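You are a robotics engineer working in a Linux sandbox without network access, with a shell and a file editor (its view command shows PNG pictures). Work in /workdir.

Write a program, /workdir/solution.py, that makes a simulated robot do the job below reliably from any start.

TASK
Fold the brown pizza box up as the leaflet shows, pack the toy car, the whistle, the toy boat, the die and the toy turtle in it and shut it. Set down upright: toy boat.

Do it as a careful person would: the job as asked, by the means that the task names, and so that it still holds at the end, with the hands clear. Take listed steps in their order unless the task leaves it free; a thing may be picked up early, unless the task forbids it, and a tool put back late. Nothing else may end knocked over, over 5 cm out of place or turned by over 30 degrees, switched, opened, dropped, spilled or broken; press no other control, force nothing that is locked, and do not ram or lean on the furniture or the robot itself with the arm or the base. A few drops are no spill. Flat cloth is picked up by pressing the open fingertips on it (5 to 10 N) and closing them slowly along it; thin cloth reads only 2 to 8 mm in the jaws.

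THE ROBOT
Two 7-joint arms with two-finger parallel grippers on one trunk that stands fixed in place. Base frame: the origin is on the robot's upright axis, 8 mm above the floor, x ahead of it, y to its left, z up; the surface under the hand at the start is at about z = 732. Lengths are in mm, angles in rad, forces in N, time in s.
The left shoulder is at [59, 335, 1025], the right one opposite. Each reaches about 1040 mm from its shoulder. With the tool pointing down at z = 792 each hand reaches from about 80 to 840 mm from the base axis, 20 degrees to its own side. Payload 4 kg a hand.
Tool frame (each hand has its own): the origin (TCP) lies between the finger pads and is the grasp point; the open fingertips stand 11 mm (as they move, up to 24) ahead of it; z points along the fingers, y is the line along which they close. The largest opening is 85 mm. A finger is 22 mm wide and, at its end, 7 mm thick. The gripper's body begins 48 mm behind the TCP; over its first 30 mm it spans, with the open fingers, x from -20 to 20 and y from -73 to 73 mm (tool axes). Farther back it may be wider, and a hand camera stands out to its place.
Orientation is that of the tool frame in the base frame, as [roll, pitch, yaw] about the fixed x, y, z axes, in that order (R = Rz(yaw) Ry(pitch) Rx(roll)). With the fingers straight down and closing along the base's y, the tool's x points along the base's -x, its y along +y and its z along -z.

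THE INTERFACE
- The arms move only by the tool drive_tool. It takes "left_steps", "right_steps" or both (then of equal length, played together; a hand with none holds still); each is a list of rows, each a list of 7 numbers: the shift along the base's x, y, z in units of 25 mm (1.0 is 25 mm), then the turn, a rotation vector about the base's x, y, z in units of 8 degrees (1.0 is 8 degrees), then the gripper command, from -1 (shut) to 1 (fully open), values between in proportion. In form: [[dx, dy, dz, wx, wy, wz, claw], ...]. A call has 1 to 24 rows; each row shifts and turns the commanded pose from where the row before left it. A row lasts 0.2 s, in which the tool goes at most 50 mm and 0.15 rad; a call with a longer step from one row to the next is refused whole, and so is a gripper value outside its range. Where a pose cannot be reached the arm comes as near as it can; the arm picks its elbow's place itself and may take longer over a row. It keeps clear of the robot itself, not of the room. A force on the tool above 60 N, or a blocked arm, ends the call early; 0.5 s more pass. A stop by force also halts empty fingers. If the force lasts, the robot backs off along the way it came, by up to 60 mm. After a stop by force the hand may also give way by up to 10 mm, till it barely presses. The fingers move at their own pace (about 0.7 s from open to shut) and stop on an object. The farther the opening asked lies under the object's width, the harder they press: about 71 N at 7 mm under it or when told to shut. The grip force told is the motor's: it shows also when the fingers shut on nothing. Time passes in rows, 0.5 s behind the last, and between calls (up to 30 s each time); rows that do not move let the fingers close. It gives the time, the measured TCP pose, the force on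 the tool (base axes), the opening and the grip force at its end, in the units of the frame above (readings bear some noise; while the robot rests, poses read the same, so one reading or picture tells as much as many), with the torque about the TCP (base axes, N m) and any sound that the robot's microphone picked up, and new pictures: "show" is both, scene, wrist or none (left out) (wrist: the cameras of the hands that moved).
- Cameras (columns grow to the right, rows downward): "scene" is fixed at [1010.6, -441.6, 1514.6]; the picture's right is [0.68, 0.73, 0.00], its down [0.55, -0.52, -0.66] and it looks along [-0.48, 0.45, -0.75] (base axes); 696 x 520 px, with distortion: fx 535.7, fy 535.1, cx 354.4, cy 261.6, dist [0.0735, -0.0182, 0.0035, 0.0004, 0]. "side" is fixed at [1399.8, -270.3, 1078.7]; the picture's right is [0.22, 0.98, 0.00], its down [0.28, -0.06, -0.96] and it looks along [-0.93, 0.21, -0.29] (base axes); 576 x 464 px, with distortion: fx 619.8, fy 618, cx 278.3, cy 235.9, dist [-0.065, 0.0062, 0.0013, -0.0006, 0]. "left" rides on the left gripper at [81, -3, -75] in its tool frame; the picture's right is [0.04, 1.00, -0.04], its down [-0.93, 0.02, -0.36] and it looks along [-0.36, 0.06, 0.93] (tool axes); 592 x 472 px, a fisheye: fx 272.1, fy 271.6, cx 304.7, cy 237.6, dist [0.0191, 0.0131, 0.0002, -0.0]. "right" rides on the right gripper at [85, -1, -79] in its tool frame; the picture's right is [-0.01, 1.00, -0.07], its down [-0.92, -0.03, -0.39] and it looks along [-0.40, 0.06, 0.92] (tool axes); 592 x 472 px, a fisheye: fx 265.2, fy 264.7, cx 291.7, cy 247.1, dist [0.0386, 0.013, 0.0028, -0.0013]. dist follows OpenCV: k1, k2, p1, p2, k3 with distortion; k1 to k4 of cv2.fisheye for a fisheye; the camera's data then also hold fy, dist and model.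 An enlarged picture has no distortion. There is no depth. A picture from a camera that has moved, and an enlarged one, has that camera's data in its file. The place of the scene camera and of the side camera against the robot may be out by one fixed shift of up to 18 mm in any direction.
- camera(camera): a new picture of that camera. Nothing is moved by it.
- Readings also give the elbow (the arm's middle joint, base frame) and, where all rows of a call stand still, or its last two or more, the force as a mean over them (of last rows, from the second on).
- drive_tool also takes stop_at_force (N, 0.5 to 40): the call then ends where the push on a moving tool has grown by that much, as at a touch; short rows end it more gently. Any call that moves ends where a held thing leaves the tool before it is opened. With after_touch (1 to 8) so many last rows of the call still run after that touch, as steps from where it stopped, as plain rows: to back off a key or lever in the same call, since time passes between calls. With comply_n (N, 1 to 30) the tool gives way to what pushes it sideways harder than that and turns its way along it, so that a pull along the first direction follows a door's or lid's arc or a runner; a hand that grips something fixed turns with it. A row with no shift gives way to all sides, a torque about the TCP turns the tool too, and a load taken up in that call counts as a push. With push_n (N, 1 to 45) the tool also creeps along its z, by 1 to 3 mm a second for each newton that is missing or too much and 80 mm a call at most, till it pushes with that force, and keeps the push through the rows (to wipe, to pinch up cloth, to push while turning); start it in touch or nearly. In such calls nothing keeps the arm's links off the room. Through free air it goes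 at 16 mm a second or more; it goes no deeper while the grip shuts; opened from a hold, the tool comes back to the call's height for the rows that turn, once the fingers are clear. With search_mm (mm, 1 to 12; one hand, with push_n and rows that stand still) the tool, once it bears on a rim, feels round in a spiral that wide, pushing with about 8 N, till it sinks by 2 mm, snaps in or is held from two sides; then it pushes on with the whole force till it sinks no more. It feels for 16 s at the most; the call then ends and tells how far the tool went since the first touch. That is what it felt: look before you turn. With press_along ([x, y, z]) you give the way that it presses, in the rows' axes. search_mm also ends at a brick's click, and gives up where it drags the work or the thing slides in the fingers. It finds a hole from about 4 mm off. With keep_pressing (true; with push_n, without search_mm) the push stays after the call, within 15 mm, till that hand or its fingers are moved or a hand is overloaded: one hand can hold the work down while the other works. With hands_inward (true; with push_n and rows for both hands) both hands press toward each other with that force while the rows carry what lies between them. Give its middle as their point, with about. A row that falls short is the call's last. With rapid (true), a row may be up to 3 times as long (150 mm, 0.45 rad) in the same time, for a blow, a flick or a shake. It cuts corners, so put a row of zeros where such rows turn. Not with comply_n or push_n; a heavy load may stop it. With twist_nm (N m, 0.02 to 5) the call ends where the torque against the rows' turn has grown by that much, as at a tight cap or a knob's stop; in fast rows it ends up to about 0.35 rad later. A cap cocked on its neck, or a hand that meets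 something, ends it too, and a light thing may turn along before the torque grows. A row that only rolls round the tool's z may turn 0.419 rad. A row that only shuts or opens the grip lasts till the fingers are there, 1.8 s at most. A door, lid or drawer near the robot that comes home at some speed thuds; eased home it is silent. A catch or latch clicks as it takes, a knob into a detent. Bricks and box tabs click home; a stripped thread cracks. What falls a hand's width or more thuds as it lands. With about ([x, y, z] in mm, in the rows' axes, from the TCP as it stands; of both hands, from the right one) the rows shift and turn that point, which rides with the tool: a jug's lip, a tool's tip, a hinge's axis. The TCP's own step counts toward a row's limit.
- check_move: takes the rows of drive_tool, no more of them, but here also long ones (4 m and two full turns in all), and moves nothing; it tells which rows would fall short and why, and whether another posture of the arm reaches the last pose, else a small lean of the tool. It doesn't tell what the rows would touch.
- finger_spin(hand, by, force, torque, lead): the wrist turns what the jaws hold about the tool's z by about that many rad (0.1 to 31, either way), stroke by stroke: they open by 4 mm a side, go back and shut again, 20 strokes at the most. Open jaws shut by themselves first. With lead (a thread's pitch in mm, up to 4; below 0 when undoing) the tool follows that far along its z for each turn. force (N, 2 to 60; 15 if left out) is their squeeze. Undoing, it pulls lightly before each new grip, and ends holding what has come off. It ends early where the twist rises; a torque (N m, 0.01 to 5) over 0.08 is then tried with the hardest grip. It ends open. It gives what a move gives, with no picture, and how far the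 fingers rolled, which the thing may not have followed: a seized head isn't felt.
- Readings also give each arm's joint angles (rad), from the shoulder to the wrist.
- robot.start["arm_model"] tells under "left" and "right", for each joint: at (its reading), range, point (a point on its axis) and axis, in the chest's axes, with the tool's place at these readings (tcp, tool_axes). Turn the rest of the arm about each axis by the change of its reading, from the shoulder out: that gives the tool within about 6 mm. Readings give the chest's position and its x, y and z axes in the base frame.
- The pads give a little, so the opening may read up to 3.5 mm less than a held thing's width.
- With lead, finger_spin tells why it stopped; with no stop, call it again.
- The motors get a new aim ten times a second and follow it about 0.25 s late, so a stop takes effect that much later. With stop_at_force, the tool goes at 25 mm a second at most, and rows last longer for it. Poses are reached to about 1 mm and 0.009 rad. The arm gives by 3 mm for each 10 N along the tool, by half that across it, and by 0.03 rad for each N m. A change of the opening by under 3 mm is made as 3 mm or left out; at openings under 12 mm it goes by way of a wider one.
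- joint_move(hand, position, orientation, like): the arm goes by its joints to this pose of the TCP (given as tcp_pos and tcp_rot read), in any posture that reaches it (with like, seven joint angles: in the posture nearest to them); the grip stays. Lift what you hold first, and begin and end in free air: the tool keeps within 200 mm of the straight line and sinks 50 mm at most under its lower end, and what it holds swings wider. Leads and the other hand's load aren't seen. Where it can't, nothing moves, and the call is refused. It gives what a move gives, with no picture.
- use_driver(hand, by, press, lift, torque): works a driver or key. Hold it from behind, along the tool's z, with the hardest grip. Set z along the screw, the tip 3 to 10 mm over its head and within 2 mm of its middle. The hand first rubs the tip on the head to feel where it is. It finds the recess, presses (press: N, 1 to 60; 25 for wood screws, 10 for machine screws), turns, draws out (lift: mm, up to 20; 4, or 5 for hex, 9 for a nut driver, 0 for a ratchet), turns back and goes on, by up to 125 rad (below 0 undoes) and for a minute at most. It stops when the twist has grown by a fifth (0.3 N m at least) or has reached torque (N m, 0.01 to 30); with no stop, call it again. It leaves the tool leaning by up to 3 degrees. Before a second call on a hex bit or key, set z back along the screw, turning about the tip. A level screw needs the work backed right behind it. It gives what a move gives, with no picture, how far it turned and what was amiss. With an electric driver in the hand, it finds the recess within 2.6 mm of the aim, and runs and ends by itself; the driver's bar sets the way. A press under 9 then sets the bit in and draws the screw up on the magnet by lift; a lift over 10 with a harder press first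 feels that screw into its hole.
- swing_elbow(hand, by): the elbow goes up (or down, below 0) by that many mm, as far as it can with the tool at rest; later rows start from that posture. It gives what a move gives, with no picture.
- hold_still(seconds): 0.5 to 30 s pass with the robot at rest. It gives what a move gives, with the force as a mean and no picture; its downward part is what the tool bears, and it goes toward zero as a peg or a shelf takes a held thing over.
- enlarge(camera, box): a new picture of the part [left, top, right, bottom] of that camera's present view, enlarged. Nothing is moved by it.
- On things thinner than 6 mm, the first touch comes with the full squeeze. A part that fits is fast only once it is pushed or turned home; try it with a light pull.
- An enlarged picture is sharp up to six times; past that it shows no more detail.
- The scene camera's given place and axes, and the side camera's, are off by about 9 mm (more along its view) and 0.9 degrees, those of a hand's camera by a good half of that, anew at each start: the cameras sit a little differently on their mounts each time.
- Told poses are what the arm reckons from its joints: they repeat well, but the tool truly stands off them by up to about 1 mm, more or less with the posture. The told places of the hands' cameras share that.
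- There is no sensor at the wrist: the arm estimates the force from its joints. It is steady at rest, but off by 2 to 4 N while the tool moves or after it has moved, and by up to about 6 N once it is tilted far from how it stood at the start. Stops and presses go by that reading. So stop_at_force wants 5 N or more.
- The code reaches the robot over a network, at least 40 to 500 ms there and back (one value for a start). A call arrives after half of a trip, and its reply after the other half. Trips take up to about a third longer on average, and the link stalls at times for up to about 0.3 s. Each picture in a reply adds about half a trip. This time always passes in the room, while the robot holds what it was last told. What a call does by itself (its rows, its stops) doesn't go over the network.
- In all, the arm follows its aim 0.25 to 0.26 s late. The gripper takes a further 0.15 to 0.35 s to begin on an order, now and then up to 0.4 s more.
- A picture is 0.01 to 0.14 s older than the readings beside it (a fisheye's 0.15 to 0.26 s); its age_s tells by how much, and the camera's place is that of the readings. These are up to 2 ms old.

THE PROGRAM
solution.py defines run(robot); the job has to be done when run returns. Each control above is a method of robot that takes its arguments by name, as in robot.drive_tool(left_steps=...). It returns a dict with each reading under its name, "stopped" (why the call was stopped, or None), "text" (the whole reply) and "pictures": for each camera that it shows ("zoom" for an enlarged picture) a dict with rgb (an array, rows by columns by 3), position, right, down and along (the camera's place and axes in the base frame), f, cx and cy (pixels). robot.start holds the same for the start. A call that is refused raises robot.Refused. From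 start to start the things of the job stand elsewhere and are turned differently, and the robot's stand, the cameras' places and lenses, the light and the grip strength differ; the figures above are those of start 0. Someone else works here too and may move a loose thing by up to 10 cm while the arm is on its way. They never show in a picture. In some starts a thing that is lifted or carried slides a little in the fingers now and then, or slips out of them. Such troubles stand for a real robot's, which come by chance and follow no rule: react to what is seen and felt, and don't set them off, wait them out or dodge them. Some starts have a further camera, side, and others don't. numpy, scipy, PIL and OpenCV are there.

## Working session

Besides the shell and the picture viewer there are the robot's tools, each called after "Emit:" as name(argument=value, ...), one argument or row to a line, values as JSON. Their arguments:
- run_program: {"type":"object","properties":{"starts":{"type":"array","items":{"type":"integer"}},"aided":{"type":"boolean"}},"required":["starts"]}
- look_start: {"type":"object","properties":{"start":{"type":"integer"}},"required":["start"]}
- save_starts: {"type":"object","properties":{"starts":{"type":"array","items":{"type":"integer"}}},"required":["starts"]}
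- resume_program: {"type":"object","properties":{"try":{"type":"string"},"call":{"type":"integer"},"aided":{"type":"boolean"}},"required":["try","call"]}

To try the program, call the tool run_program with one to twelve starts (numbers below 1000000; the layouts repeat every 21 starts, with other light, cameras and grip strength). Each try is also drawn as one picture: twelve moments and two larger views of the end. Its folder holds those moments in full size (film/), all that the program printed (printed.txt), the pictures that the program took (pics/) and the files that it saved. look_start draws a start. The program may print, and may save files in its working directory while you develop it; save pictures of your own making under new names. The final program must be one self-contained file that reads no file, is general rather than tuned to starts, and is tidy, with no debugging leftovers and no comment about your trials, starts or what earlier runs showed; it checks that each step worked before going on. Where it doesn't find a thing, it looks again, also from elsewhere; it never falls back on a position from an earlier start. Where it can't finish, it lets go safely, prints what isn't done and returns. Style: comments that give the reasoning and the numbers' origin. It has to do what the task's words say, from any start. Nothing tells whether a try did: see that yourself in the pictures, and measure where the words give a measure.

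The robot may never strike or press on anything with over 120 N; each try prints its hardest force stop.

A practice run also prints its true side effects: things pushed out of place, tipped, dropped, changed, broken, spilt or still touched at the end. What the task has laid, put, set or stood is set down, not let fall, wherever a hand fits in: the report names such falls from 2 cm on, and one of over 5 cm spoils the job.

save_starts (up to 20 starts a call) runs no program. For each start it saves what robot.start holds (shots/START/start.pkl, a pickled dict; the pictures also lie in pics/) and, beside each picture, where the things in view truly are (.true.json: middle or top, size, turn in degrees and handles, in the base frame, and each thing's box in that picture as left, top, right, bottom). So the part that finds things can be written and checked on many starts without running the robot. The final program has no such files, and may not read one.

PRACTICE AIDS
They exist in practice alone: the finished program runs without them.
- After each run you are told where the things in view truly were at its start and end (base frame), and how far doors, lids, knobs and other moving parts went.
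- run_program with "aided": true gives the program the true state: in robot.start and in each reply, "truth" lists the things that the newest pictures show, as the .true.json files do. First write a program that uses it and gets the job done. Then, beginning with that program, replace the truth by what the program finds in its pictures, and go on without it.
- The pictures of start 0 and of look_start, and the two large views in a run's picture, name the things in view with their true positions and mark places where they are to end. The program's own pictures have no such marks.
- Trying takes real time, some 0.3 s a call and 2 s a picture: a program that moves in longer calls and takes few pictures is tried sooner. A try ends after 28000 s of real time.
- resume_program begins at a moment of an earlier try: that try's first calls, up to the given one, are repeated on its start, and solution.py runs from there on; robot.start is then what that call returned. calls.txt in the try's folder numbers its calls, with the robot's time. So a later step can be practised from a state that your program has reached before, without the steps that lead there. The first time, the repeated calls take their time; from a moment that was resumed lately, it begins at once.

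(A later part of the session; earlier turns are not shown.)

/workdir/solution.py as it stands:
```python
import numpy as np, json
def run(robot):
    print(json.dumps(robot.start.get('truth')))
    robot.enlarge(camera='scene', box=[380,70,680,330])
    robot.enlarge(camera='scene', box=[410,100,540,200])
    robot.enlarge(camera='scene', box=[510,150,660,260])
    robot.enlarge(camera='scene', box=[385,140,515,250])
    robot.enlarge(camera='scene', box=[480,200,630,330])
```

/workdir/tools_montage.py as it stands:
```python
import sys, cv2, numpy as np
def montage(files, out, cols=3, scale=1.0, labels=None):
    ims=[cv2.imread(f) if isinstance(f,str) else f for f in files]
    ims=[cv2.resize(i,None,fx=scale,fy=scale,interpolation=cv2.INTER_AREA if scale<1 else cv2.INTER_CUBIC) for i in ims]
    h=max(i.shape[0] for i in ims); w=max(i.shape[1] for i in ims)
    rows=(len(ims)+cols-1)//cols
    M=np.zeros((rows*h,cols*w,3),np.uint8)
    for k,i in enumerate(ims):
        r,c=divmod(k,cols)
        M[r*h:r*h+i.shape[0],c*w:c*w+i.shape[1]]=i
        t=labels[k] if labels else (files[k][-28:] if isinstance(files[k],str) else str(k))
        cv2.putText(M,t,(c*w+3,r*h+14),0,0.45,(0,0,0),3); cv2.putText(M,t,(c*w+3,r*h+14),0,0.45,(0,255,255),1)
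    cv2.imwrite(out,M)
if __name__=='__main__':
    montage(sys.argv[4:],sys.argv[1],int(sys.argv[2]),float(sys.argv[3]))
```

Emit:
run_program(
  starts=[0],
  aided=true,
)

```text
start 0: the program ran to its end; ended at 3 s after 5 calls; force stops 0; side effects: none; picture: runs/003_start0/film.png
truly, at the start (base frame, mm): brown pizza box middle [591.0, -122.0, 734.0], turned -78.0 degrees; toy car middle [408.0, 23.0, 744.0], turned -171.0 degrees; brown pizza box inside top [593.0, -121.0, 735.0], turned -78.0 degrees; whistle middle [519.0, 70.0, 741.0], turned 77.0 degrees; toy boat middle [868.0, 29.0, 747.0], turned -173.0 degrees; die middle [858.0, 90.0, 744.0], turned -82.0 degrees; toy turtle middle [662.0, 74.0, 742.0], turned 25.0 degrees; brown pizza box front wall middle [491.0, -142.0, 734.0], turned to -0.0 degrees (shut 90.0, open 0.0); brown pizza box wall top middle [468.0, -147.0, 734.0], turned to 0.0 degrees (shut 90.0, open 0.0); brown pizza box right front ear middle [510.0, -242.0, 734.0], turned to -0.0 degrees (shut 90.0, open 0.0); brown pizza box inner wall middle [445.0, -152.0, 734.0], turned to 0.0 degrees (shut 90.0, open 0.0); brown pizza box right side middle [612.0, -222.0, 734.0], turned to 0.0 degrees (shut 90.0, open 0.0); box leaflet middle [669.0, 223.0, 865.0], turned -2.0 degrees; brown pizza box left front ear middle [469.0, -43.0, 734.0], turned to -0.0 degrees (shut 90.0, open 0.0); brown pizza box left side middle [571.0, -22.0, 734.0], turned to 0.0 degrees (shut 90.0, open 0.0); brown pizza box back wall middle [692.0, -101.0, 734.0], turned to -0.0 degrees (shut 90.0, open 0.0)
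truly, at the end (base frame, mm): brown pizza box middle [591.0, -122.0, 734.0], turned -78.0 degrees; toy car middle [408.0, 23.0, 744.0], turned -171.0 degrees; brown pizza box inside top [593.0, -121.0, 735.0], turned -78.0 degrees; whistle middle [519.0, 70.0, 741.0], turned 77.0 degrees; toy boat middle [868.0, 29.0, 747.0], turned -173.0 degrees; die middle [858.0, 90.0, 744.0], turned -82.0 degrees; toy turtle middle [662.0, 74.0, 742.0], turned 25.0 degrees; brown pizza box front wall middle [491.0, -142.0, 734.0], turned to -0.0 degrees (shut 90.0, open 0.0); brown pizza box wall top middle [468.0, -147.0, 734.0], turned to 0.0 degrees (shut 90.0, open 0.0); brown pizza box right front ear middle [510.0, -242.0, 734.0], turned to -0.0 degrees (shut 90.0, open 0.0); brown pizza box inner wall middle [445.0, -152.0, 734.0], turned to 0.0 degrees (shut 90.0, open 0.0); brown pizza box right side middle [612.0, -222.0, 734.0], turned to 0.0 degrees (shut 90.0, open 0.0); box leaflet middle [669.0, 223.0, 865.0], turned -2.0 degrees; brown pizza box left front ear middle [469.0, -43.0, 734.0], turned to -0.0 degrees (shut 90.0, open 0.0); brown pizza box left side middle [571.0, -22.0, 734.0], turned to 0.0 degrees (shut 90.0, open 0.0); brown pizza box back wall middle [692.0, -101.0, 734.0], turned to -0.0 degrees (shut 90.0, open 0.0)
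truly, parts that move: brown pizza box front wall turns from 90 (shut) to 0 (open) degrees: -0 at the start, -0 to -0 on the way, -0 at the end; brown pizza box wall top turns from 90 (shut) to 0 (open) degrees: 0 at the start, 0 to 0 on the way, 0 at the end; brown pizza box right front ear turns from 90 (shut) to 0 (open) degrees: -0 at the start, -0 to -0 on the way, -0 at the end; brown pizza box inner wall turns from 90 (shut) to 0 (open) degrees: 0 at the start, 0 to 0 on the way, 0 at the end; brown pizza box right side turns from 90 (shut) to 0 (open) degrees: 0 at the start, 0 to 0 on the way, 0 at the end; brown pizza box left front ear turns from 90 (shut) to 0 (open) degrees: -0 at the start, -0 to -0 on the way, -0 at the end; brown pizza box left side turns from 90 (shut) to 0 (open) degrees: 0 at the start, 0 to 0 on the way, 0 at the end; brown pizza box back wall turns from 90 (shut) to 0 (open) degrees: -0 at the start, -0 to -0 on the way, -0 at the end
.0, 27.0, 23.0], "yaw": -171.0, "tilt": 0, "foot_top_z": [732.0, 755.0]}, {"name": "brown pizza box inside", "top": [593.0, -121.0, 735.0], "size": [136.0, 126.0], "yaw": -78.0}, {"name": "whistle", "centre": [519.0, 70.0, 741.0], "size": [51.0, 26.0, 18.0], "yaw": 77.0, "tilt": 0, "foot_top_z": [732.0, 750.0]}, {"name": "toy boat", "centre": [868.0, 29.0, 747.0], "size": [49.0, 25.0, 30.0], "yaw": -173.0, "tilt": 0, "foot_top_z": [732.0, 762.0]}, {"name": "die", "centre": [858.0, 90.0, 744.0], "size": [24.0, 24.0, 24.0], "yaw": -82.0, "tilt": 0, "foot_top_z": [732.0, 756.0]}, {"name": "toy turtle", "centre": [662.0, 74.0, 742.0], "size": [42.0, 28.0, 19.0], "yaw": 25.0, "tilt": 0, "foot_top_z": [732.0, 751.0]}, {"name": "brown pizza box front wall", "centre": [491.0, -142.0, 734.0], "moves": "turns",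 "axis": [-0.2, 0.98, 0.0], "pivot": [512.0, -138.0, 734.0], "now": -0.0, "shut_open": [90.0, 0.0]}, {"name": "brown pizza box wall top", "centre": [468.0, -147.0, 734.0], "moves": "turns", "axis": [-0.2, 0.98, 0.0], "pivot": [471.0, -146.0, 734.0], "now": 0.0, "shut_open": [90.0, 0.0]}, {"name": "brown pizza box right front ear", "centre": [510.0, -242.0, 734.0], "handles": [[490.0, -242.0, 734.0]], "moves": "turns", "axis": [-0.2, 0.98, 0.0], "pivot": [536.0, -238.0, 734.0], "now": -0.0, "shut_open": [90.0, 0.0]}, {"name": "brown pizza box inner wall", "centre": [445.0, -152.0, 734.0], "handles": [[433.0, -154.0, 734.0]], "moves": "turns", "axis": [-0.2, 0.98, 0.0], "pivot": [465.0, -148.0, 734.0], "now": 0.0, "shut_open": [90.0, 0.0]}, {"name": "brown pizza box right side", "centre": [612.0, -222.0, 734.0], "moves": "turns", "axis": [-0.98, -0.2, 0.0], "pivot": [608.0, -201.0, 734.0], "now": 0.0, "shut_open": [90.0, 0.0]}, {"name": "box leaflet", "centre": [669.0, 223.0, 865.0], "size": [420.0, 193.0, 265.0], "yaw": -2.0, "tilt": 0, "foot_top_z": [732.0, 998.0]}, {"name": "brown pizza box left front ear", "centre": [469.0, -43.0, 734.0], "handles": [[452.0, -55.0, 734.0]], "moves": "turns", "axis": [-0.2, 0.98, 0.0], "pivot": [494.0, -37.0, 734.0], "now": -0.0, "shut_open": [90.0, 0.0]}, {"name": "brown pizza box left side", "centre": [571.0, -22.0, 734.0], "moves": "turns", "axis": [0.98, 0.2, 0.0], "pivot": [575.0, -42.0, 734.0], "now": 0.0, "shut_open": [90.0, 0.0]}, {"name": "brown pizza box back wall", "centre": [692.0, -101.0, 734.0], "moves": "turns", "axis": [0.2, -0.98, 0.0], "pivot": [671.0, -105.0, 734.0], "now": -0.0, "shut_open": [90.0, 0.0]}]
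```

```bash
cd /workdir && ls -R runs/003_start0; cat runs/003_start0/calls.txt; cat runs/003_start0/pics/001*.json; python3 tools_montage.py v/m1.png 2 1 runs/003_start0/pics/00[2-5]*.png
```

```text
runs/003_start0:
calls.txt
film
film.png
pics
printed.txt
solution.py

runs/003_start0/film:
00_0s.png
01_0s.png
02_0s.png
03_0s.png
04_0s.png
05_0s.png
06_3s.png
07_3s.png
08_3s.png
09_3s.png
10_3s.png
11_3s.png

runs/003_start0/pics:
000_left.json
000_left.png
000_right.json
000_right.png
000_scene.json
000_scene.png
000_side.json
000_side.png
001_zoom.json
001_zoom.png
002_zoom.json
002_zoom.png
003_zoom.json
003_zoom.png
004_zoom.json
004_zoom.png
005_zoom.json
005_zoom.png
1 0.2 s enlarge
2 0.8 s enlarge
3 1.3 s enlarge
4 1.9 s enlarge
5 2.4 s enlarge
{"position": [1010.6, -441.6, 1514.6], "right": [0.6834, 0.73, 0.0], "down": [0.5503, -0.5151, -0.6571], "along": [-0.4797, 0.4491, -0.7538], "f": 1069.7, "cx": 5.2, "cy": 380.8, "age_s": 0.072}
```

View /workdir/v/m1.png

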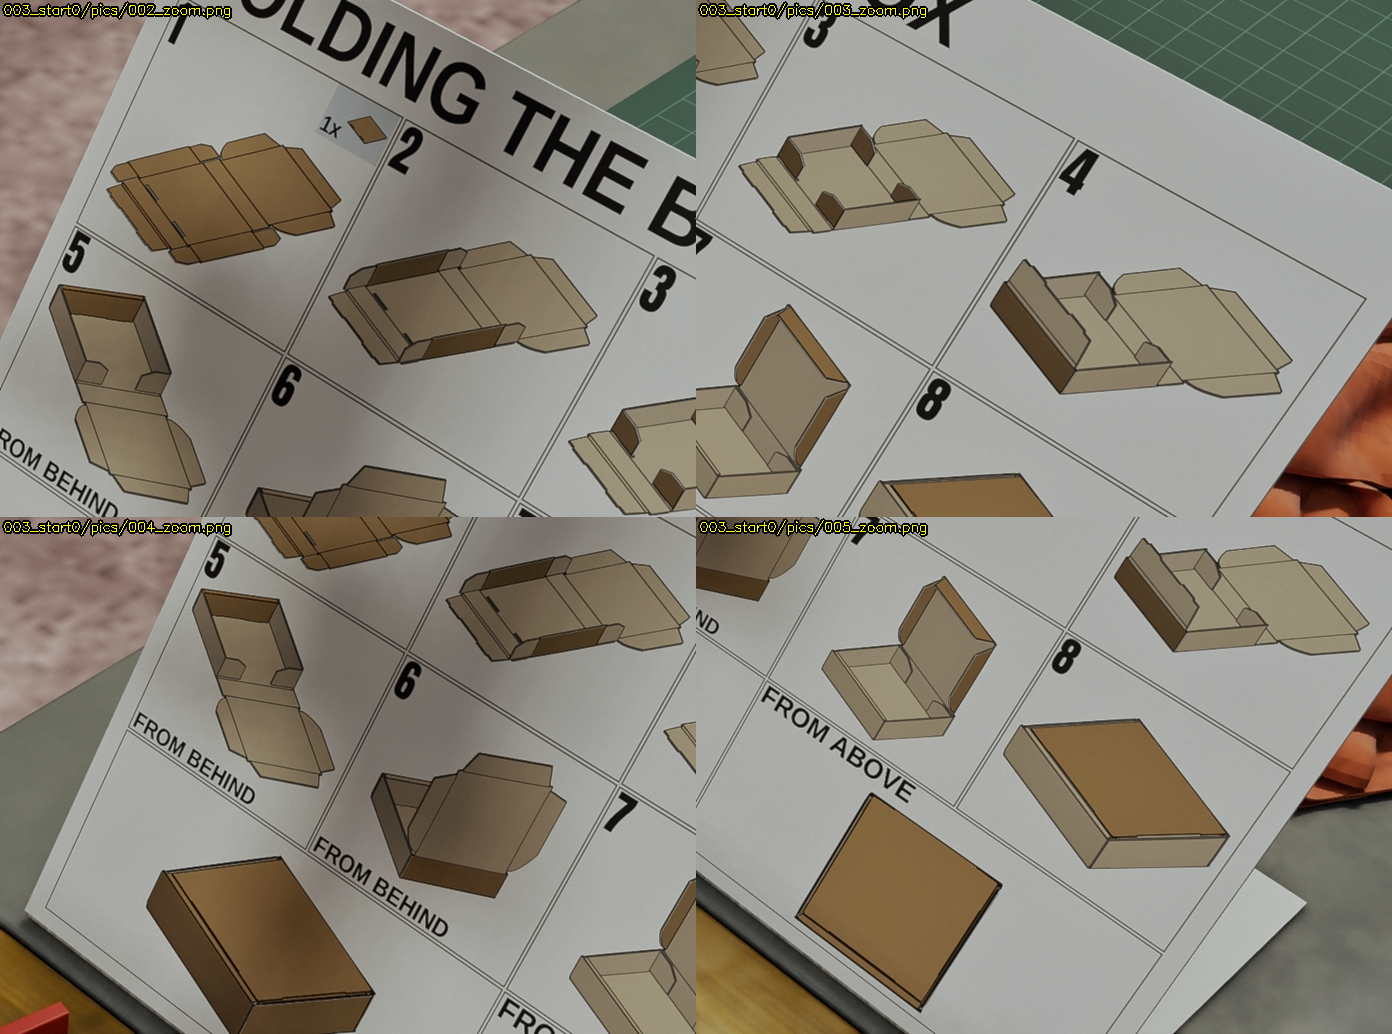

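```bash
cd /workdir && python3 - <<'E'
import json,glob,pickle,numpy as np,collections
A=collections.defaultdict(lambda:collections.defaultdict(list))
for s in range(40):
    T={}
    for f in glob.glob(f'shots/{s}/pics/*.true.json'):
        for t in json.load(open(f))['things']: T[t['name']]=t
    b=T['brown pizza box']
    I=lambda v:[int(x) for x in v]
    if s>=17 and s<26:
        print(s,I(b['centre']),b['size'],b['yaw'],' '.join(f"{n[-4:]}{I(T[n]['centre'][:2])}"+('T' if T[n]['tilt'] else '') for n in ['toy car','whistle','toy boat','die','toy turtle'] if n in T))
    a=np.radians(b['yaw']); R=np.array([[np.cos(a),-np.sin(a),0],[np.sin(a),np.cos(a),0],[0,0,1]])
    for n,t in T.items():
        if n.startswith('brown'):
            for k in ('centre','pivot','top'):
                if k in t: A[n][k].append(R.T@(np.array(t[k])-b['centre']))
            if 'axis' in t: A[n]['axis'].append(R.T@t['axis'])
            if 'handles' in t: A[n]['h'].append(R.T@(np.array(t['handles'][0])-b['centre']))
            if 'size' in t: A[n]['size'].append(t['size'])
        elif 'size' in t:
            A[n]['size'].append(t['size']); A[n]['tilt'].append([t['tilt']])
        else: print(s,t)
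for n in A:
    print(n,{k:(np.round(np.mean(v,0),1).tolist(),np.round(np.std(v,0).max(),1),len(v)) for k,v in A[n].items()})
E
python3 -c "import mujoco" ; python3 -c "import numba"; which gcc g++ cc; python3 --version; python3 -c "import matplotlib"
```

```text
4 {'name': 'orange t-shirt', 'centre': [699.0, 497.0, 759.0], 'corners': [[809.0, 513.0, 752.0], [696.0, 593.0, 754.0], [592.0, 467.0, 748.0], [752.0, 380.0, 742.0]], 'top_z': 802.0, 'own_corners': [[749.0, 520.0, 740.0], [695.0, 491.0, 739.0], [667.0, 560.0, 738.0], [741.0, 382.0, 739.0]], 'lies_open': 0.22, 'neck': [653.0, 463.0, 739.0], 'box': [326, 195, 451, 305]}
16 {'name': 'orange t-shirt', 'centre': [627.0, 634.0, 771.0], 'corners': [[736.0, 660.0, 764.0], [617.0, 729.0, 766.0], [524.0, 595.0, 759.0], [691.0, 522.0, 754.0]], 'top_z': 814.0, 'own_corners': [[676.0, 661.0, 752.0], [624.0, 628.0, 751.0], [590.0, 693.0, 750.0], [680.0, 523.0, 750.0]], 'lies_open': 0.22, 'neck': [585.0, 596.0, 751.0], 'box': [342, 204, 461, 326]}
17 [543, -174, 733] [163.0, 163.0, 3.0] -97.0  car[883, 11] stle[445, 34] boat[801, 19] die[924, -46] rtle[330, 36]
18 [523, 6, 734] [163.0, 163.0, 3.0] -93.0  car[821, 164] stle[348, 135] boat[302, -48] die[601, 184] rtle[459, 157]
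19 [574, -157, 737] [163.0, 163.0, 3.0] -107.0  car[316, -126] stle[500, 39] boat[820, 5] die[717, 36] rtle[625, 6]
20 [644, -97, 733] [163.0, 163.0, 3.0] 112.0  car[439, 25] stle[336, -20] boat[567, 58] die[711, 93] rtle[874, 83]
21 [591, -122, 734] [163.0, 163.0, 3.0] -78.0  car[408, 23] stle[519, 70] boat[868, 29] die[858, 90] rtle[662, 74]
22 [538, -72, 748] [163.0, 163.0, 3.0] -111.0  car[664, 43] stle[367, 55] boat[355, 112] die[607, 76] rtle[847, 12]
23 [552, -69, 739] [163.0, 163.0, 3.0] 99.0  car[439, 135] stle[284, 96] boat[618, 138] die[347, 74] rtle[690, 159]
24 [528, -80, 750] [163.0, 163.0, 3.0] -105.0  car[490, 95] stle[646, 83] boat[911, -16] die[598, 99] rtle[738, 46]
25 [497, -71, 739] [163.0, 163.0, 3.0] -97.0  car[589, 90] stle[313, 39] boat[353, 104] die[763, 38] rtle[698, 61]
brown pizza box {'centre': ([0.0, 0.0, 0.0], np.float64(0.0), 40), 'size': ([163.0, 163.0, 3.0], np.float64(0.0), 40)}
toy car {'size': ([47.9, 28.0, 22.0], np.float64(2.7), 40), 'tilt': ([0.0], np.float64(0.0), 40)}
brown pizza box inside {'top': ([-0.1, 1.9, 1.4], np.float64(0.5), 40), 'size': ([136.0, 126.0], np.float64(0.0), 40)}
whistle {'size': ([50.8, 25.5, 18.1], np.float64(2.1), 40), 'tilt': ([0.0], np.float64(0.0), 40)}
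toy boat {'size': ([48.8, 25.4, 28.3], np.float64(2.5), 40), 'tilt': ([0.0], np.float64(0.0), 40)}
die {'size': ([24.0, 24.0, 24.0], np.float64(0.9), 40), 'tilt': ([0.0], np.float64(0.0), 40)}
toy turtle {'size': ([44.3, 29.6, 19.6], np.float64(1.8), 40), 'tilt': ([0.0], np.float64(0.0), 40)}
brown pizza box front wall {'centre': ([-0.2, -102.2, 0.0], np.float64(0.5), 30), 'pivot': ([-0.0, -81.5, 0.0], np.float64(0.5), 30), 'axis': ([-1.0, 0.0, 0.0], np.float64(0.0), 30)}
brown pizza box wall top {'centre': ([0.0, -126.2, 0.0], np.float64(0.8), 27), 'pivot': ([-0.2, -122.4, 0.0], np.float64(0.8), 27), 'axis': ([-1.0, 0.0, 0.0], np.float64(0.0), 27)}
brown pizza box right front ear {'centre': ([101.7, -103.8, 0.0], np.float64(0.6), 29), 'pivot': ([102.6, -78.0, 0.0], np.float64(0.6), 29), 'axis': ([-1.0, 0.0, 0.0], np.float64(0.0), 29), 'h': ([97.5, -123.5, 0.0], np.float64(0.7), 29)}
brown pizza box inner wall {'centre': ([-0.2, -149.5, 0.0], np.float64(0.8), 22), 'pivot': ([-0.1, -129.3, 0.0], np.float64(0.6), 22), 'axis': ([-1.0, 0.0, 0.0], np.float64(0.0), 22), 'h': ([-0.1, -161.6, 0.0], np.float64(0.8), 22)}
brown pizza box right side {'centre': ([102.1, -0.0, 0.0], np.float64(0.5), 34), 'pivot': ([81.4, 0.0, 0.0], np.float64(0.6), 34), 'axis': ([-0.0, -1.0, 0.0], np.float64(0.0), 34)}
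box leaflet {'size': ([420.0, 193.0, 265.0], np.float64(0.0), 37), 'tilt': ([0.0], np.float64(0.0), 37)}
brown pizza box left front ear {'centre': ([-102.1, -103.9, 0.0], np.float64(0.9), 16), 'pivot': ([-102.8, -78.0, 0.0], np.float64(0.9), 16), 'axis': ([-1.0, 0.0, 0.0], np.float64(0.0), 16), 'h': ([-93.7, -123.4, 0.0], np.float64(0.8), 16)}
brown pizza box left side {'centre': ([-102.2, 0.2, 0.0], np.float64(0.7), 21), 'pivot': ([-81.5, -0.1, 0.0], np.float64(0.7), 21), 'axis': ([0.0, 1.0, 0.0], np.float64(0.0), 21)}
brown pizza box back wall {'centre': ([-0.0, 102.4, 0.0], np.float64(0.6), 33), 'pivot': ([-0.1, 81.8, 0.0], np.float64(0.4), 33), 'axis': ([1.0, -0.0, 0.0], np.float64(0.0), 33)}
brown pizza box right back ear {'centre': ([101.8, 101.5, 0.0], np.float64(0.6), 31), 'pivot': ([102.8, 78.3, 0.0], np.float64(0.6), 31), 'axis': ([1.0, -0.0, 0.0], np.float64(0.0), 31), 'h': ([97.7, 118.7, 0.0], np.float64(0.7), 31)}
brown pizza box left back ear {'centre': ([-102.2, 101.3, 0.0], np.float64(0.7), 14), 'pivot': ([-103.1, 78.0, 0.0], np.float64(0.6), 14), 'axis': ([1.0, -0.0, 0.0], np.float64(0.0), 14), 'h': ([-93.8, 118.7, 0.0], np.float64(0.7), 14)}
brown pizza box lid {'centre': ([-0.4, 199.3, 0.0], np.float64(0.9), 15), 'pivot': ([-0.3, 122.8, 0.0], np.float64(0.5), 15), 'axis': ([1.0, -0.0, 0.0], np.float64(0.0), 15)}
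brown pizza box left lid wing {'centre': ([-92.8, 201.9, 0.0], np.float64(1.0), 13), 'pivot': ([-77.4, 199.6, 0.0], np.float64(1.0), 13), 'axis': ([0.0, 1.0, 0.0], np.float64(0.0), 13), 'h': ([-102.3, 210.7, 0.0], np.float64(1.1), 13)}
brown pizza box right lid wing {'centre': ([92.5, 202.1, 0.0], np.float64(0.9), 15), 'pivot': ([76.9, 199.5, 0.0], np.float64(0.8), 15), 'axis': ([-0.0, -1.0, 0.0], np.float64(0.0), 15), 'h': ([102.0, 211.0, 0.0], np.float64(1.0), 15)}
folded orange t-shirt {'size': ([189.0, 229.0, 21.0], np.float64(0.0), 10), 'tilt': ([0.0], np.float64(0.0), 10)}
brown pizza box lid flap {'centre': ([0.7, 292.1, 0.0], np.float64(0.5), 5), 'pivot': ([0.6, 276.1, 0.0], np.float64(0.4), 5), 'axis': ([1.0, -0.0, 0.0], np.float64(0.0), 5), 'h': ([0.8, 300.9, 0.0], np.float64(0.7), 5)}
Python 3.13.15Traceback (most recent call last):
  File "<string>", line 1, in <module>
    import numba
ModuleNotFoundError: No module named 'numba'
which: no gcc in (/usr/local/sbin:/usr/local/bin:/usr/sbin:/usr/bin:/sbin:/bin)
which: no g++ in (/usr/local/sbin:/usr/local/bin:/usr/sbin:/usr/bin:/sbin:/bin)
which: no cc in (/usr/local/sbin:/usr/local/bin:/usr/sbin:/usr/bin:/sbin:/bin)
Traceback (most recent call last):
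  File "<string>", line 1, in <module>
    import matplotlib
ModuleNotFoundError: No module named 'matplotlib'
```

```bash
cd /workdir && mkdir -p dev && cat > dev/lib0.py <<'E'
import numpy as np, json, pickle, cv2
from scipy.spatial.transform import Rotation as Rot, Slerp
def rpy(r): return Rot.from_euler('xyz', r).as_matrix()
def unit(v): v=np.asarray(v,float); return v/np.linalg.norm(v)
DOWN=np.diag([-1.,1,-1])
class Arms:
    def __init__(s, robot):
        s.r=robot; s.last=robot.start
        s.p={h:np.array(s.last[h+'_tcp_pos'],float) for h in ('left','right')}
        s.R={h:rpy(s.last[h+'_tcp_rot']) for h in ('left','right')}
        s.g={h:min(85.,s.last[h+'_opening']) for h in ('left','right')}
    def pos(s,h): return np.array(s.last[h+'_tcp_pos'],float)
    def rot(s,h): return rpy(s.last[h+'_tcp_rot'])
    def force(s,h): return np.array(s.last[h+'_contact_force'],float)
    def go(s,h,p=None,R=None,g=None,step=40,turn=0.14,**kw):
        p=s.p[h] if p is None else np.array(p,float); R=s.R[h] if R is None else R; g=s.g[h] if g is None else g
        d=p-s.p[h]; w=Rot.from_matrix(R@s.R[h].T).as_rotvec()
        n=int(max(1,np.ceil(np.linalg.norm(d)/step),np.ceil(np.linalg.norm(w)/turn)))
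        row=[*(d/n/25),*(w/n/np.radians(8)),g/42.5-1]
        row=[float(x) for x in row]
        while n>0:
            k=min(n,24); n-=k
            s.last=s.r.drive_tool(**{h+'_steps':[row]*k},**kw)
            if s.last['stopped']: print('stopped',s.last['stopped']); break
        s.p[h],s.R[h],s.g[h]=p,R,g
        if s.last['stopped']: s.p[h]=s.pos(h); s.R[h]=s.rot(h)
        return s.last
E
cat dev/lib0.py - > solution.py <<'E'
def run(robot):
    A=Arms(robot)
    tilt=Rot.from_euler('y',22,degrees=True).as_matrix()
    for k,x in enumerate((520,650,800)):
        r=A.go('right',[x,-120+(x-590)*0.2,900],tilt@DOWN,show='wrist')
        print(r['text'])
        robot.enlarge(camera='right',box=[140,120,440,360])
    A.go('right',[600,-120,800],DOWN,0)
    print(A.last['text']); print([k for k in A.last])
    robot.enlarge(camera='side',box=[150,120,380,320])
    A.go('right',g=85); robot.hold_still(seconds=1)
    robot.enlarge(camera='side',box=[150,120,380,320])
    A.go('right',g=40); robot.hold_still(seconds=1)
    robot.enlarge(camera='side',box=[150,120,380,320])
    A.go('right',R=Rot.from_euler('z',-100,degrees=True).as_matrix()@DOWN,g=0); robot.hold_still(seconds=1)
    robot.enlarge(camera='side',box=[150,120,380,320])
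    robot.camera(camera='side')
    print(A.last['text'])
    r=A.go('right',[600,-120,740],step=3,stop_at_force=6)
    print(r['text'])
    r=A.go('right')
    print(r['text'])
    r=A.go('right',A.p['right']-[0,0,2])
    print(r['text'])
    r=A.go('right')
    print(r['text'])
    r=A.go('right',A.p['right']+[0,0,22])
    print(r['text'])
    print(robot.check_move(right_steps=[[20,0,0,0,0,0,-1]]))
E
```

```text
(no output)
```

Emit:
run_program(
  starts=[0],
)

```text
start 0: the program ran to its end; ended at 36 s after 24 calls; force stops 0; side effects: none; picture: runs/004_start0/film.png
truly, at the start (base frame, mm): brown pizza box middle [591.0, -122.0, 734.0], turned -78.0 degrees; toy car middle [408.0, 23.0, 744.0], turned -171.0 degrees; brown pizza box inside top [593.0, -121.0, 735.0], turned -78.0 degrees; whistle middle [519.0, 70.0, 741.0], turned 77.0 degrees; toy boat middle [868.0, 29.0, 747.0], turned -173.0 degrees; die middle [858.0, 90.0, 744.0], turned -82.0 degrees; toy turtle middle [662.0, 74.0, 742.0], turned 25.0 degrees; brown pizza box front wall middle [491.0, -142.0, 734.0], turned to -0.0 degrees (shut 90.0, open 0.0); brown pizza box wall top middle [468.0, -147.0, 734.0], turned to 0.0 degrees (shut 90.0, open 0.0); brown pizza box right front ear middle [510.0, -242.0, 734.0], turned to -0.0 degrees (shut 90.0, open 0.0); brown pizza box inner wall middle [445.0, -152.0, 734.0], turned to 0.0 degrees (shut 90.0, open 0.0); brown pizza box right side middle [612.0, -222.0, 734.0], turned to 0.0 degrees (shut 90.0, open 0.0); box leaflet middle [669.0, 223.0, 865.0], turned -2.0 degrees; brown pizza box left front ear middle [469.0, -43.0, 734.0], turned to -0.0 degrees (shut 90.0, open 0.0); brown pizza box left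 side middle [571.0, -22.0, 734.0], turned to 0.0 degrees (shut 90.0, open 0.0); brown pizza box back wall middle [692.0, -101.0, 734.0], turned to -0.0 degrees (shut 90.0, open 0.0)
truly, at the end (base frame, mm): brown pizza box middle [592.0, -121.0, 734.0], turned -78.0 degrees; toy car middle [408.0, 23.0, 744.0], turned -171.0 degrees; brown pizza box inside top [593.0, -121.0, 735.0], turned -78.0 degrees; whistle middle [519.0, 70.0, 741.0], turned 77.0 degrees; toy boat middle [868.0, 29.0, 747.0], turned -173.0 degrees; die middle [858.0, 90.0, 744.0], turned -82.0 degrees; toy turtle middle [662.0, 74.0, 742.0], turned 25.0 degrees; brown pizza box inner wall middle [445.0, -152.0, 734.0], turned to 0.0 degrees (shut 90.0, open 0.0); brown pizza box wall top middle [468.0, -147.0, 734.0], turned to -0.0 degrees (shut 90.0, open 0.0); brown pizza box front wall middle [491.0, -142.0, 734.0], turned to -0.0 degrees (shut 90.0, open 0.0); brown pizza box left front ear middle [469.0, -43.0, 734.0], turned to 0.0 degrees (shut 90.0, open 0.0); brown pizza box right front ear middle [510.0, -242.0, 734.0], turned to 0.0 degrees (shut 90.0, open 0.0); brown pizza box left side middle [571.0, -21.0, 734.0], turned to -0.0 degrees (shut 90.0, open 0.0); brown pizza box right side middle [612.0, -221.0, 734.0], turned to -0.0 degrees (shut 90.0, open 0.0); brown pizza box back wall middle [692.0, -101.0, 734.0], turned to 0.0 degrees (shut 90.0, open 0.0); brown pizza box left back ear middle [670.0, -1.0, 734.0], turned to 0.0 degrees (shut 90.0, open 0.0)
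truly, parts that move: brown pizza box front wall turns from 90 (shut) to 0 (open) degrees: -0 at the start, -0 to -0 on the way, -0 at the end; brown pizza box wall top turns from 90 (shut) to 0 (open) degrees: 0 at the start, 0 to 0 on the way, -0 at the end; brown pizza box right front ear turns from 90 (shut) to 0 (open) degrees: -0 at the start, -0 to -0 on the way, 0 at the end; brown pizza box inner wall turns from 90 (shut) to 0 (open) degrees: 0 at the start, 0 to 0 on the way, 0 at the end; brown pizza box right side turns from 90 (shut) to 0 (open) degrees: 0 at the start, 0 to 0 on the way, -0 at the end; brown pizza box left front ear turns from 90 (shut) to 0 (open) degrees: -0 at the start, -0 to -0 on the way, 0 at the end; brown pizza box left side turns from 90 (shut) to 0 (open) degrees: 0 at the start, 0 to 0 on the way, -0 at the end; brown pizza box back wall turns from 90 (shut) to 0 (open) degrees: -0 at the start, -0 to -0 on the way, 0 at the end
0, 1421.1]
right_tcp_pos: [428.7, -154.7, 759.0]
right_tcp_rot: [3.138, 0.009, 1.398]
right_contact_force: [-1.6, -1.0, 4.1]
right_torque: [0.12, 0.02, 0.08]
right_opening: 0.0
right_gripper_force: 61.1
right_joint angles: [0.538, 0.689, 0.131, 1.99, -0.164, 0.473, 1.108]
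right_elbow: [292.9, -196.8, 1349.0]
right joints allow a turn about the tool's z of: [5.061, -3.142]
chest position: [-0.0, -0.1, 1024.8]
chest axes: [[1.0, 0.0, 0.0001], [0.0, 1.0, 0.0], [-0.0001, 0.0, 1.0]]
clock: 34.7
left_tcp_pos: [489.2, 237.3, 1067.8]
left_tcp_rot: [-3.142, 0.002, -3.142]
left_contact_force: [-0.3, -0.2, -0.8]
left_mean force: [-0.47, -0.27, -0.64]
left_torque: [0.15, -0.15, -0.01]
left_opening: 85.1
left_gripper_force: 0.0
left_joint angles: [-0.106, 0.347, -0.461, 1.403, 0.154, 1.426, 2.789]
left_elbow: [199.0, 351.0, 1421.1]
right_tcp_pos: [428.7, -154.7, 759.0]
right_tcp_rot: [3.138, 0.009, 1.398]
right_contact_force: [-1.7, -0.9, 4.2]
right_mean force: [-1.59, -0.93, 4.02]
right_torque: [0.12, -0.01, 0.08]
right_opening: 0.0
right_gripper_force: 60.8
right_joint angles: [0.538, 0.689, 0.131, 1.99, -0.164, 0.473, 1.108]
right_elbow: [292.9, -196.8, 1349.0]
right joints allow a turn about the tool's z of: [5.061, -3.142]
chest position: [-0.0, -0.1, 1024.8]
chest axes: [[1.0, 0.0, 0.0001], [0.0, 1.0, 0.0], [-0.0001, 0.0, 1.0]]
clock: 35.8
left_tcp_pos: [489.3, 237.3, 1067.7]
left_tcp_rot: [-3.142, 0.002, -3.142]
left_contact_force: [-1.0, -0.4, 0.0]
left_torque: [0.15, -0.23, -0.04]
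left_opening: 85.1
left_gripper_force: 0.1
left_joint angles: [-0.106, 0.347, -0.461, 1.403, 0.154, 1.426, 2.789]
left_elbow: [199.0, 351.0, 1421.1]
right_tcp_pos: [428.5, -154.4, 779.8]
right_tcp_rot: [3.138, 0.009, 1.396]
right_contact_force: [-0.9, -0.9, -0.8]
right_torque: [0.17, 0.13, 0.08]
right_opening: 0.0
right_gripper_force: 55.4
right_joint angles: [0.548, 0.642, 0.141, 1.981, -0.15, 0.529, 1.093]
right_elbow: [279.1, -203.0, 1361.1]
right joints allow a turn about the tool's z of: [5.061, -3.142]
chest position: [0.1, -0.1, 1024.8]
chest axes: [[1.0, 0.0, 0.0], [0.0, 1.0, 0.0], [0.0, 0.0, 1.0]]
{'stopped': None, 'text': 'right hand would fall short: row 1 (row 1: joint 4 at its end (1 is at the shoulder); short by 156.0 mm and 0.0 rad; no clear posture reaches the last pose from here)', 'right hand would fall short': 'row 1 (row 1: joint 4 at its end (1 is at the shoulder); short by 156.0 mm and 0.0 rad; no clear posture reaches the last pose from here)', 'pictures': {}}
```

```bash
cd /workdir && grep -v "^left\|^chest" runs/004_start0/printed.txt | grep -v "elbow\|torque\|opening\|gripper_f\|allow" | cut -c1-400; cat runs/004_start0/calls.txt | cut -c1-100; ls runs/004_start0/pics/*.png;  python3 tools_montage.py v/m1.png 4 0.8 $(ls runs/004_start0/pics/*.png | tail -n +5)
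```

```text
clock: 2.3
right_tcp_pos: [520.3, -133.9, 900.8]
right_tcp_rot: [-3.138, -0.382, 3.14]
right_contact_force: [-0.6, -0.9, 0.7]
right_joint angles: [0.033, 0.956, -0.705, 1.077, 0.353, 1.599, 2.501]
clock: 6.7
right_tcp_pos: [626.4, -113.2, 899.7]
right_tcp_rot: [3.14, -0.377, 3.142]
right_contact_force: [-0.2, -0.9, 0.5]
right_joint angles: [0.293, 1.278, -0.178, 0.171, 0.038, 2.051, 2.777]
right hand out of reach, approached as far as the arm can: row 4 (row 4: joint 6 at its end (1 is at the shoulder); short by 24.0 mm and 0.0 rad)
clock: 8.4
right_tcp_pos: [628.0, -112.9, 898.7]
right_tcp_rot: [3.14, -0.377, 3.142]
right_contact_force: [-0.5, -1.0, 0.4]
right_joint angles: [0.295, 1.295, -0.176, 0.133, 0.038, 2.07, 2.779]
right hand out of reach, approached as far as the arm can: row 1 (row 1: joint 6 at its end (1 is at the shoulder); short by 37.0 mm and 0.0 rad)
clock: 12.2
right_tcp_pos: [427.6, -154.8, 799.4]
right_tcp_rot: [3.136, 0.011, 3.137]
right_contact_force: [0.6, 0.0, 0.6]
right_joint angles: [0.22, 0.621, -0.314, 1.974, 0.333, 0.585, 2.379]
clock: 24.7
right_tcp_pos: [428.0, -154.4, 799.1]
right_tcp_rot: [3.14, 0.009, 1.394]
right_contact_force: [-0.3, -0.7, -0.3]
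right_joint angles: [0.565, 0.6, 0.164, 1.97, -0.152, 0.586, 1.093]
stopped stopped in row 15 (right hand): the force on the tool changed by as much as was asked; the commanded pose now lies on the row's line, as far along as the tool got
clock: 31.5
right_tcp_pos: [428.3, -154.9, 759.1]
right_tcp_rot: [3.14, 0.009, 1.398]
right_contact_force: [-1.3, -0.5, 0.7]
right_joint angles: [0.539, 0.689, 0.133, 1.99, -0.164, 0.476, 1.107]
stopped in row 15 (right hand): the force on the tool changed by as much as was asked; the commanded pose now lies on the row's line, as far along as the tool got
clock: 32.5
right_tcp_pos: [428.5, -154.8, 759.1]
right_tcp_rot: [3.14, 0.009, 1.398]
right_contact_force: [-1.4, -0.5, 0.6]
right_mean force: [-1.2, -0.41, 0.7]
right_joint angles: [0.539, 0.689, 0.133, 1.99, -0.164, 0.476, 1.107]
clock: 33.6
right_tcp_pos: [428.7, -154.7, 759.0]
right_tcp_rot: [3.138, 0.009, 1.398]
right_contact_force: [-1.6, -1.0, 4.1]
right_joint angles: [0.538, 0.689, 0.131, 1.99, -0.164, 0.473, 1.108]
clock: 34.7
right_tcp_pos: [428.7, -154.7, 759.0]
right_tcp_rot: [3.138, 0.009, 1.398]
right_contact_force: [-1.7, -0.9, 4.2]
right_mean force: [-1.59, -0.93, 4.02]
right_joint angles: [0.538, 0.689, 0.131, 1.99, -0.164, 0.473, 1.108]
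clock: 35.8
right_tcp_pos: [428.5, -154.4, 779.8]
right_tcp_rot: [3.138, 0.009, 1.396]
right_contact_force: [-0.9, -0.9, -0.8]
right_joint angles: [0.548, 0.642, 0.141, 1.981, -0.15, 0.529, 1.093]
{'stopped': None, 'text': 'right hand would fall short: row 1 (row 1: joint 4 at its end (1 is at the shoulder); short by 156.0 mm and 0.0 rad; no clear posture reaches the last pose from here)', 'right hand would fall short': 'row 1 (row 1: joint 4 at its end (1 is at the shoulder); short by 156.0 mm and 0.0 rad; no clear posture reaches the last pose from here)', 'pictures': {}}
1 2.3 s drive_tool
2 2.8 s enlarge
3 6.7 s drive_tool
4 7.2 s enlarge
5 8.4 s drive_tool
6 8.9 s enlarge
7 12.2 s drive_tool
8 12.6 s enlarge
9 14.8 s drive_tool
10 16.7 s hold_still
11 17.0 s enlarge
12 18.9 s drive_tool
13 20.7 s hold_still
14 21.1 s enlarge
15 24.7 s drive_tool
16 26.5 s hold_still
17 26.9 s enlarge
18 27.4 s camera
19 31.5 s drive_tool
20 32.5 s drive_tool
21 33.6 s drive_tool
22 34.7 s drive_tool
23 35.8 s drive_tool
24 36.1 s check_move
runs/004_start0/pics/000_left.png
runs/004_start0/pics/000_right.png
runs/004_start0/pics/000_scene.png
runs/004_start0/pics/000_side.png
runs/004_start0/pics/001_right.png
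runs/004_start0/pics/002_zoom.png
runs/004_start0/pics/003_right.png
runs/004_start0/pics/005_zoom.png
runs/004_start0/pics/006_right.png
runs/004_start0/pics/007_zoom.png
runs/004_start0/pics/010_zoom.png
runs/004_start0/pics/013_zoom.png
runs/004_start0/pics/017_zoom.png
runs/004_start0/pics/021_zoom.png
runs/004_start0/pics/022_side.png
```

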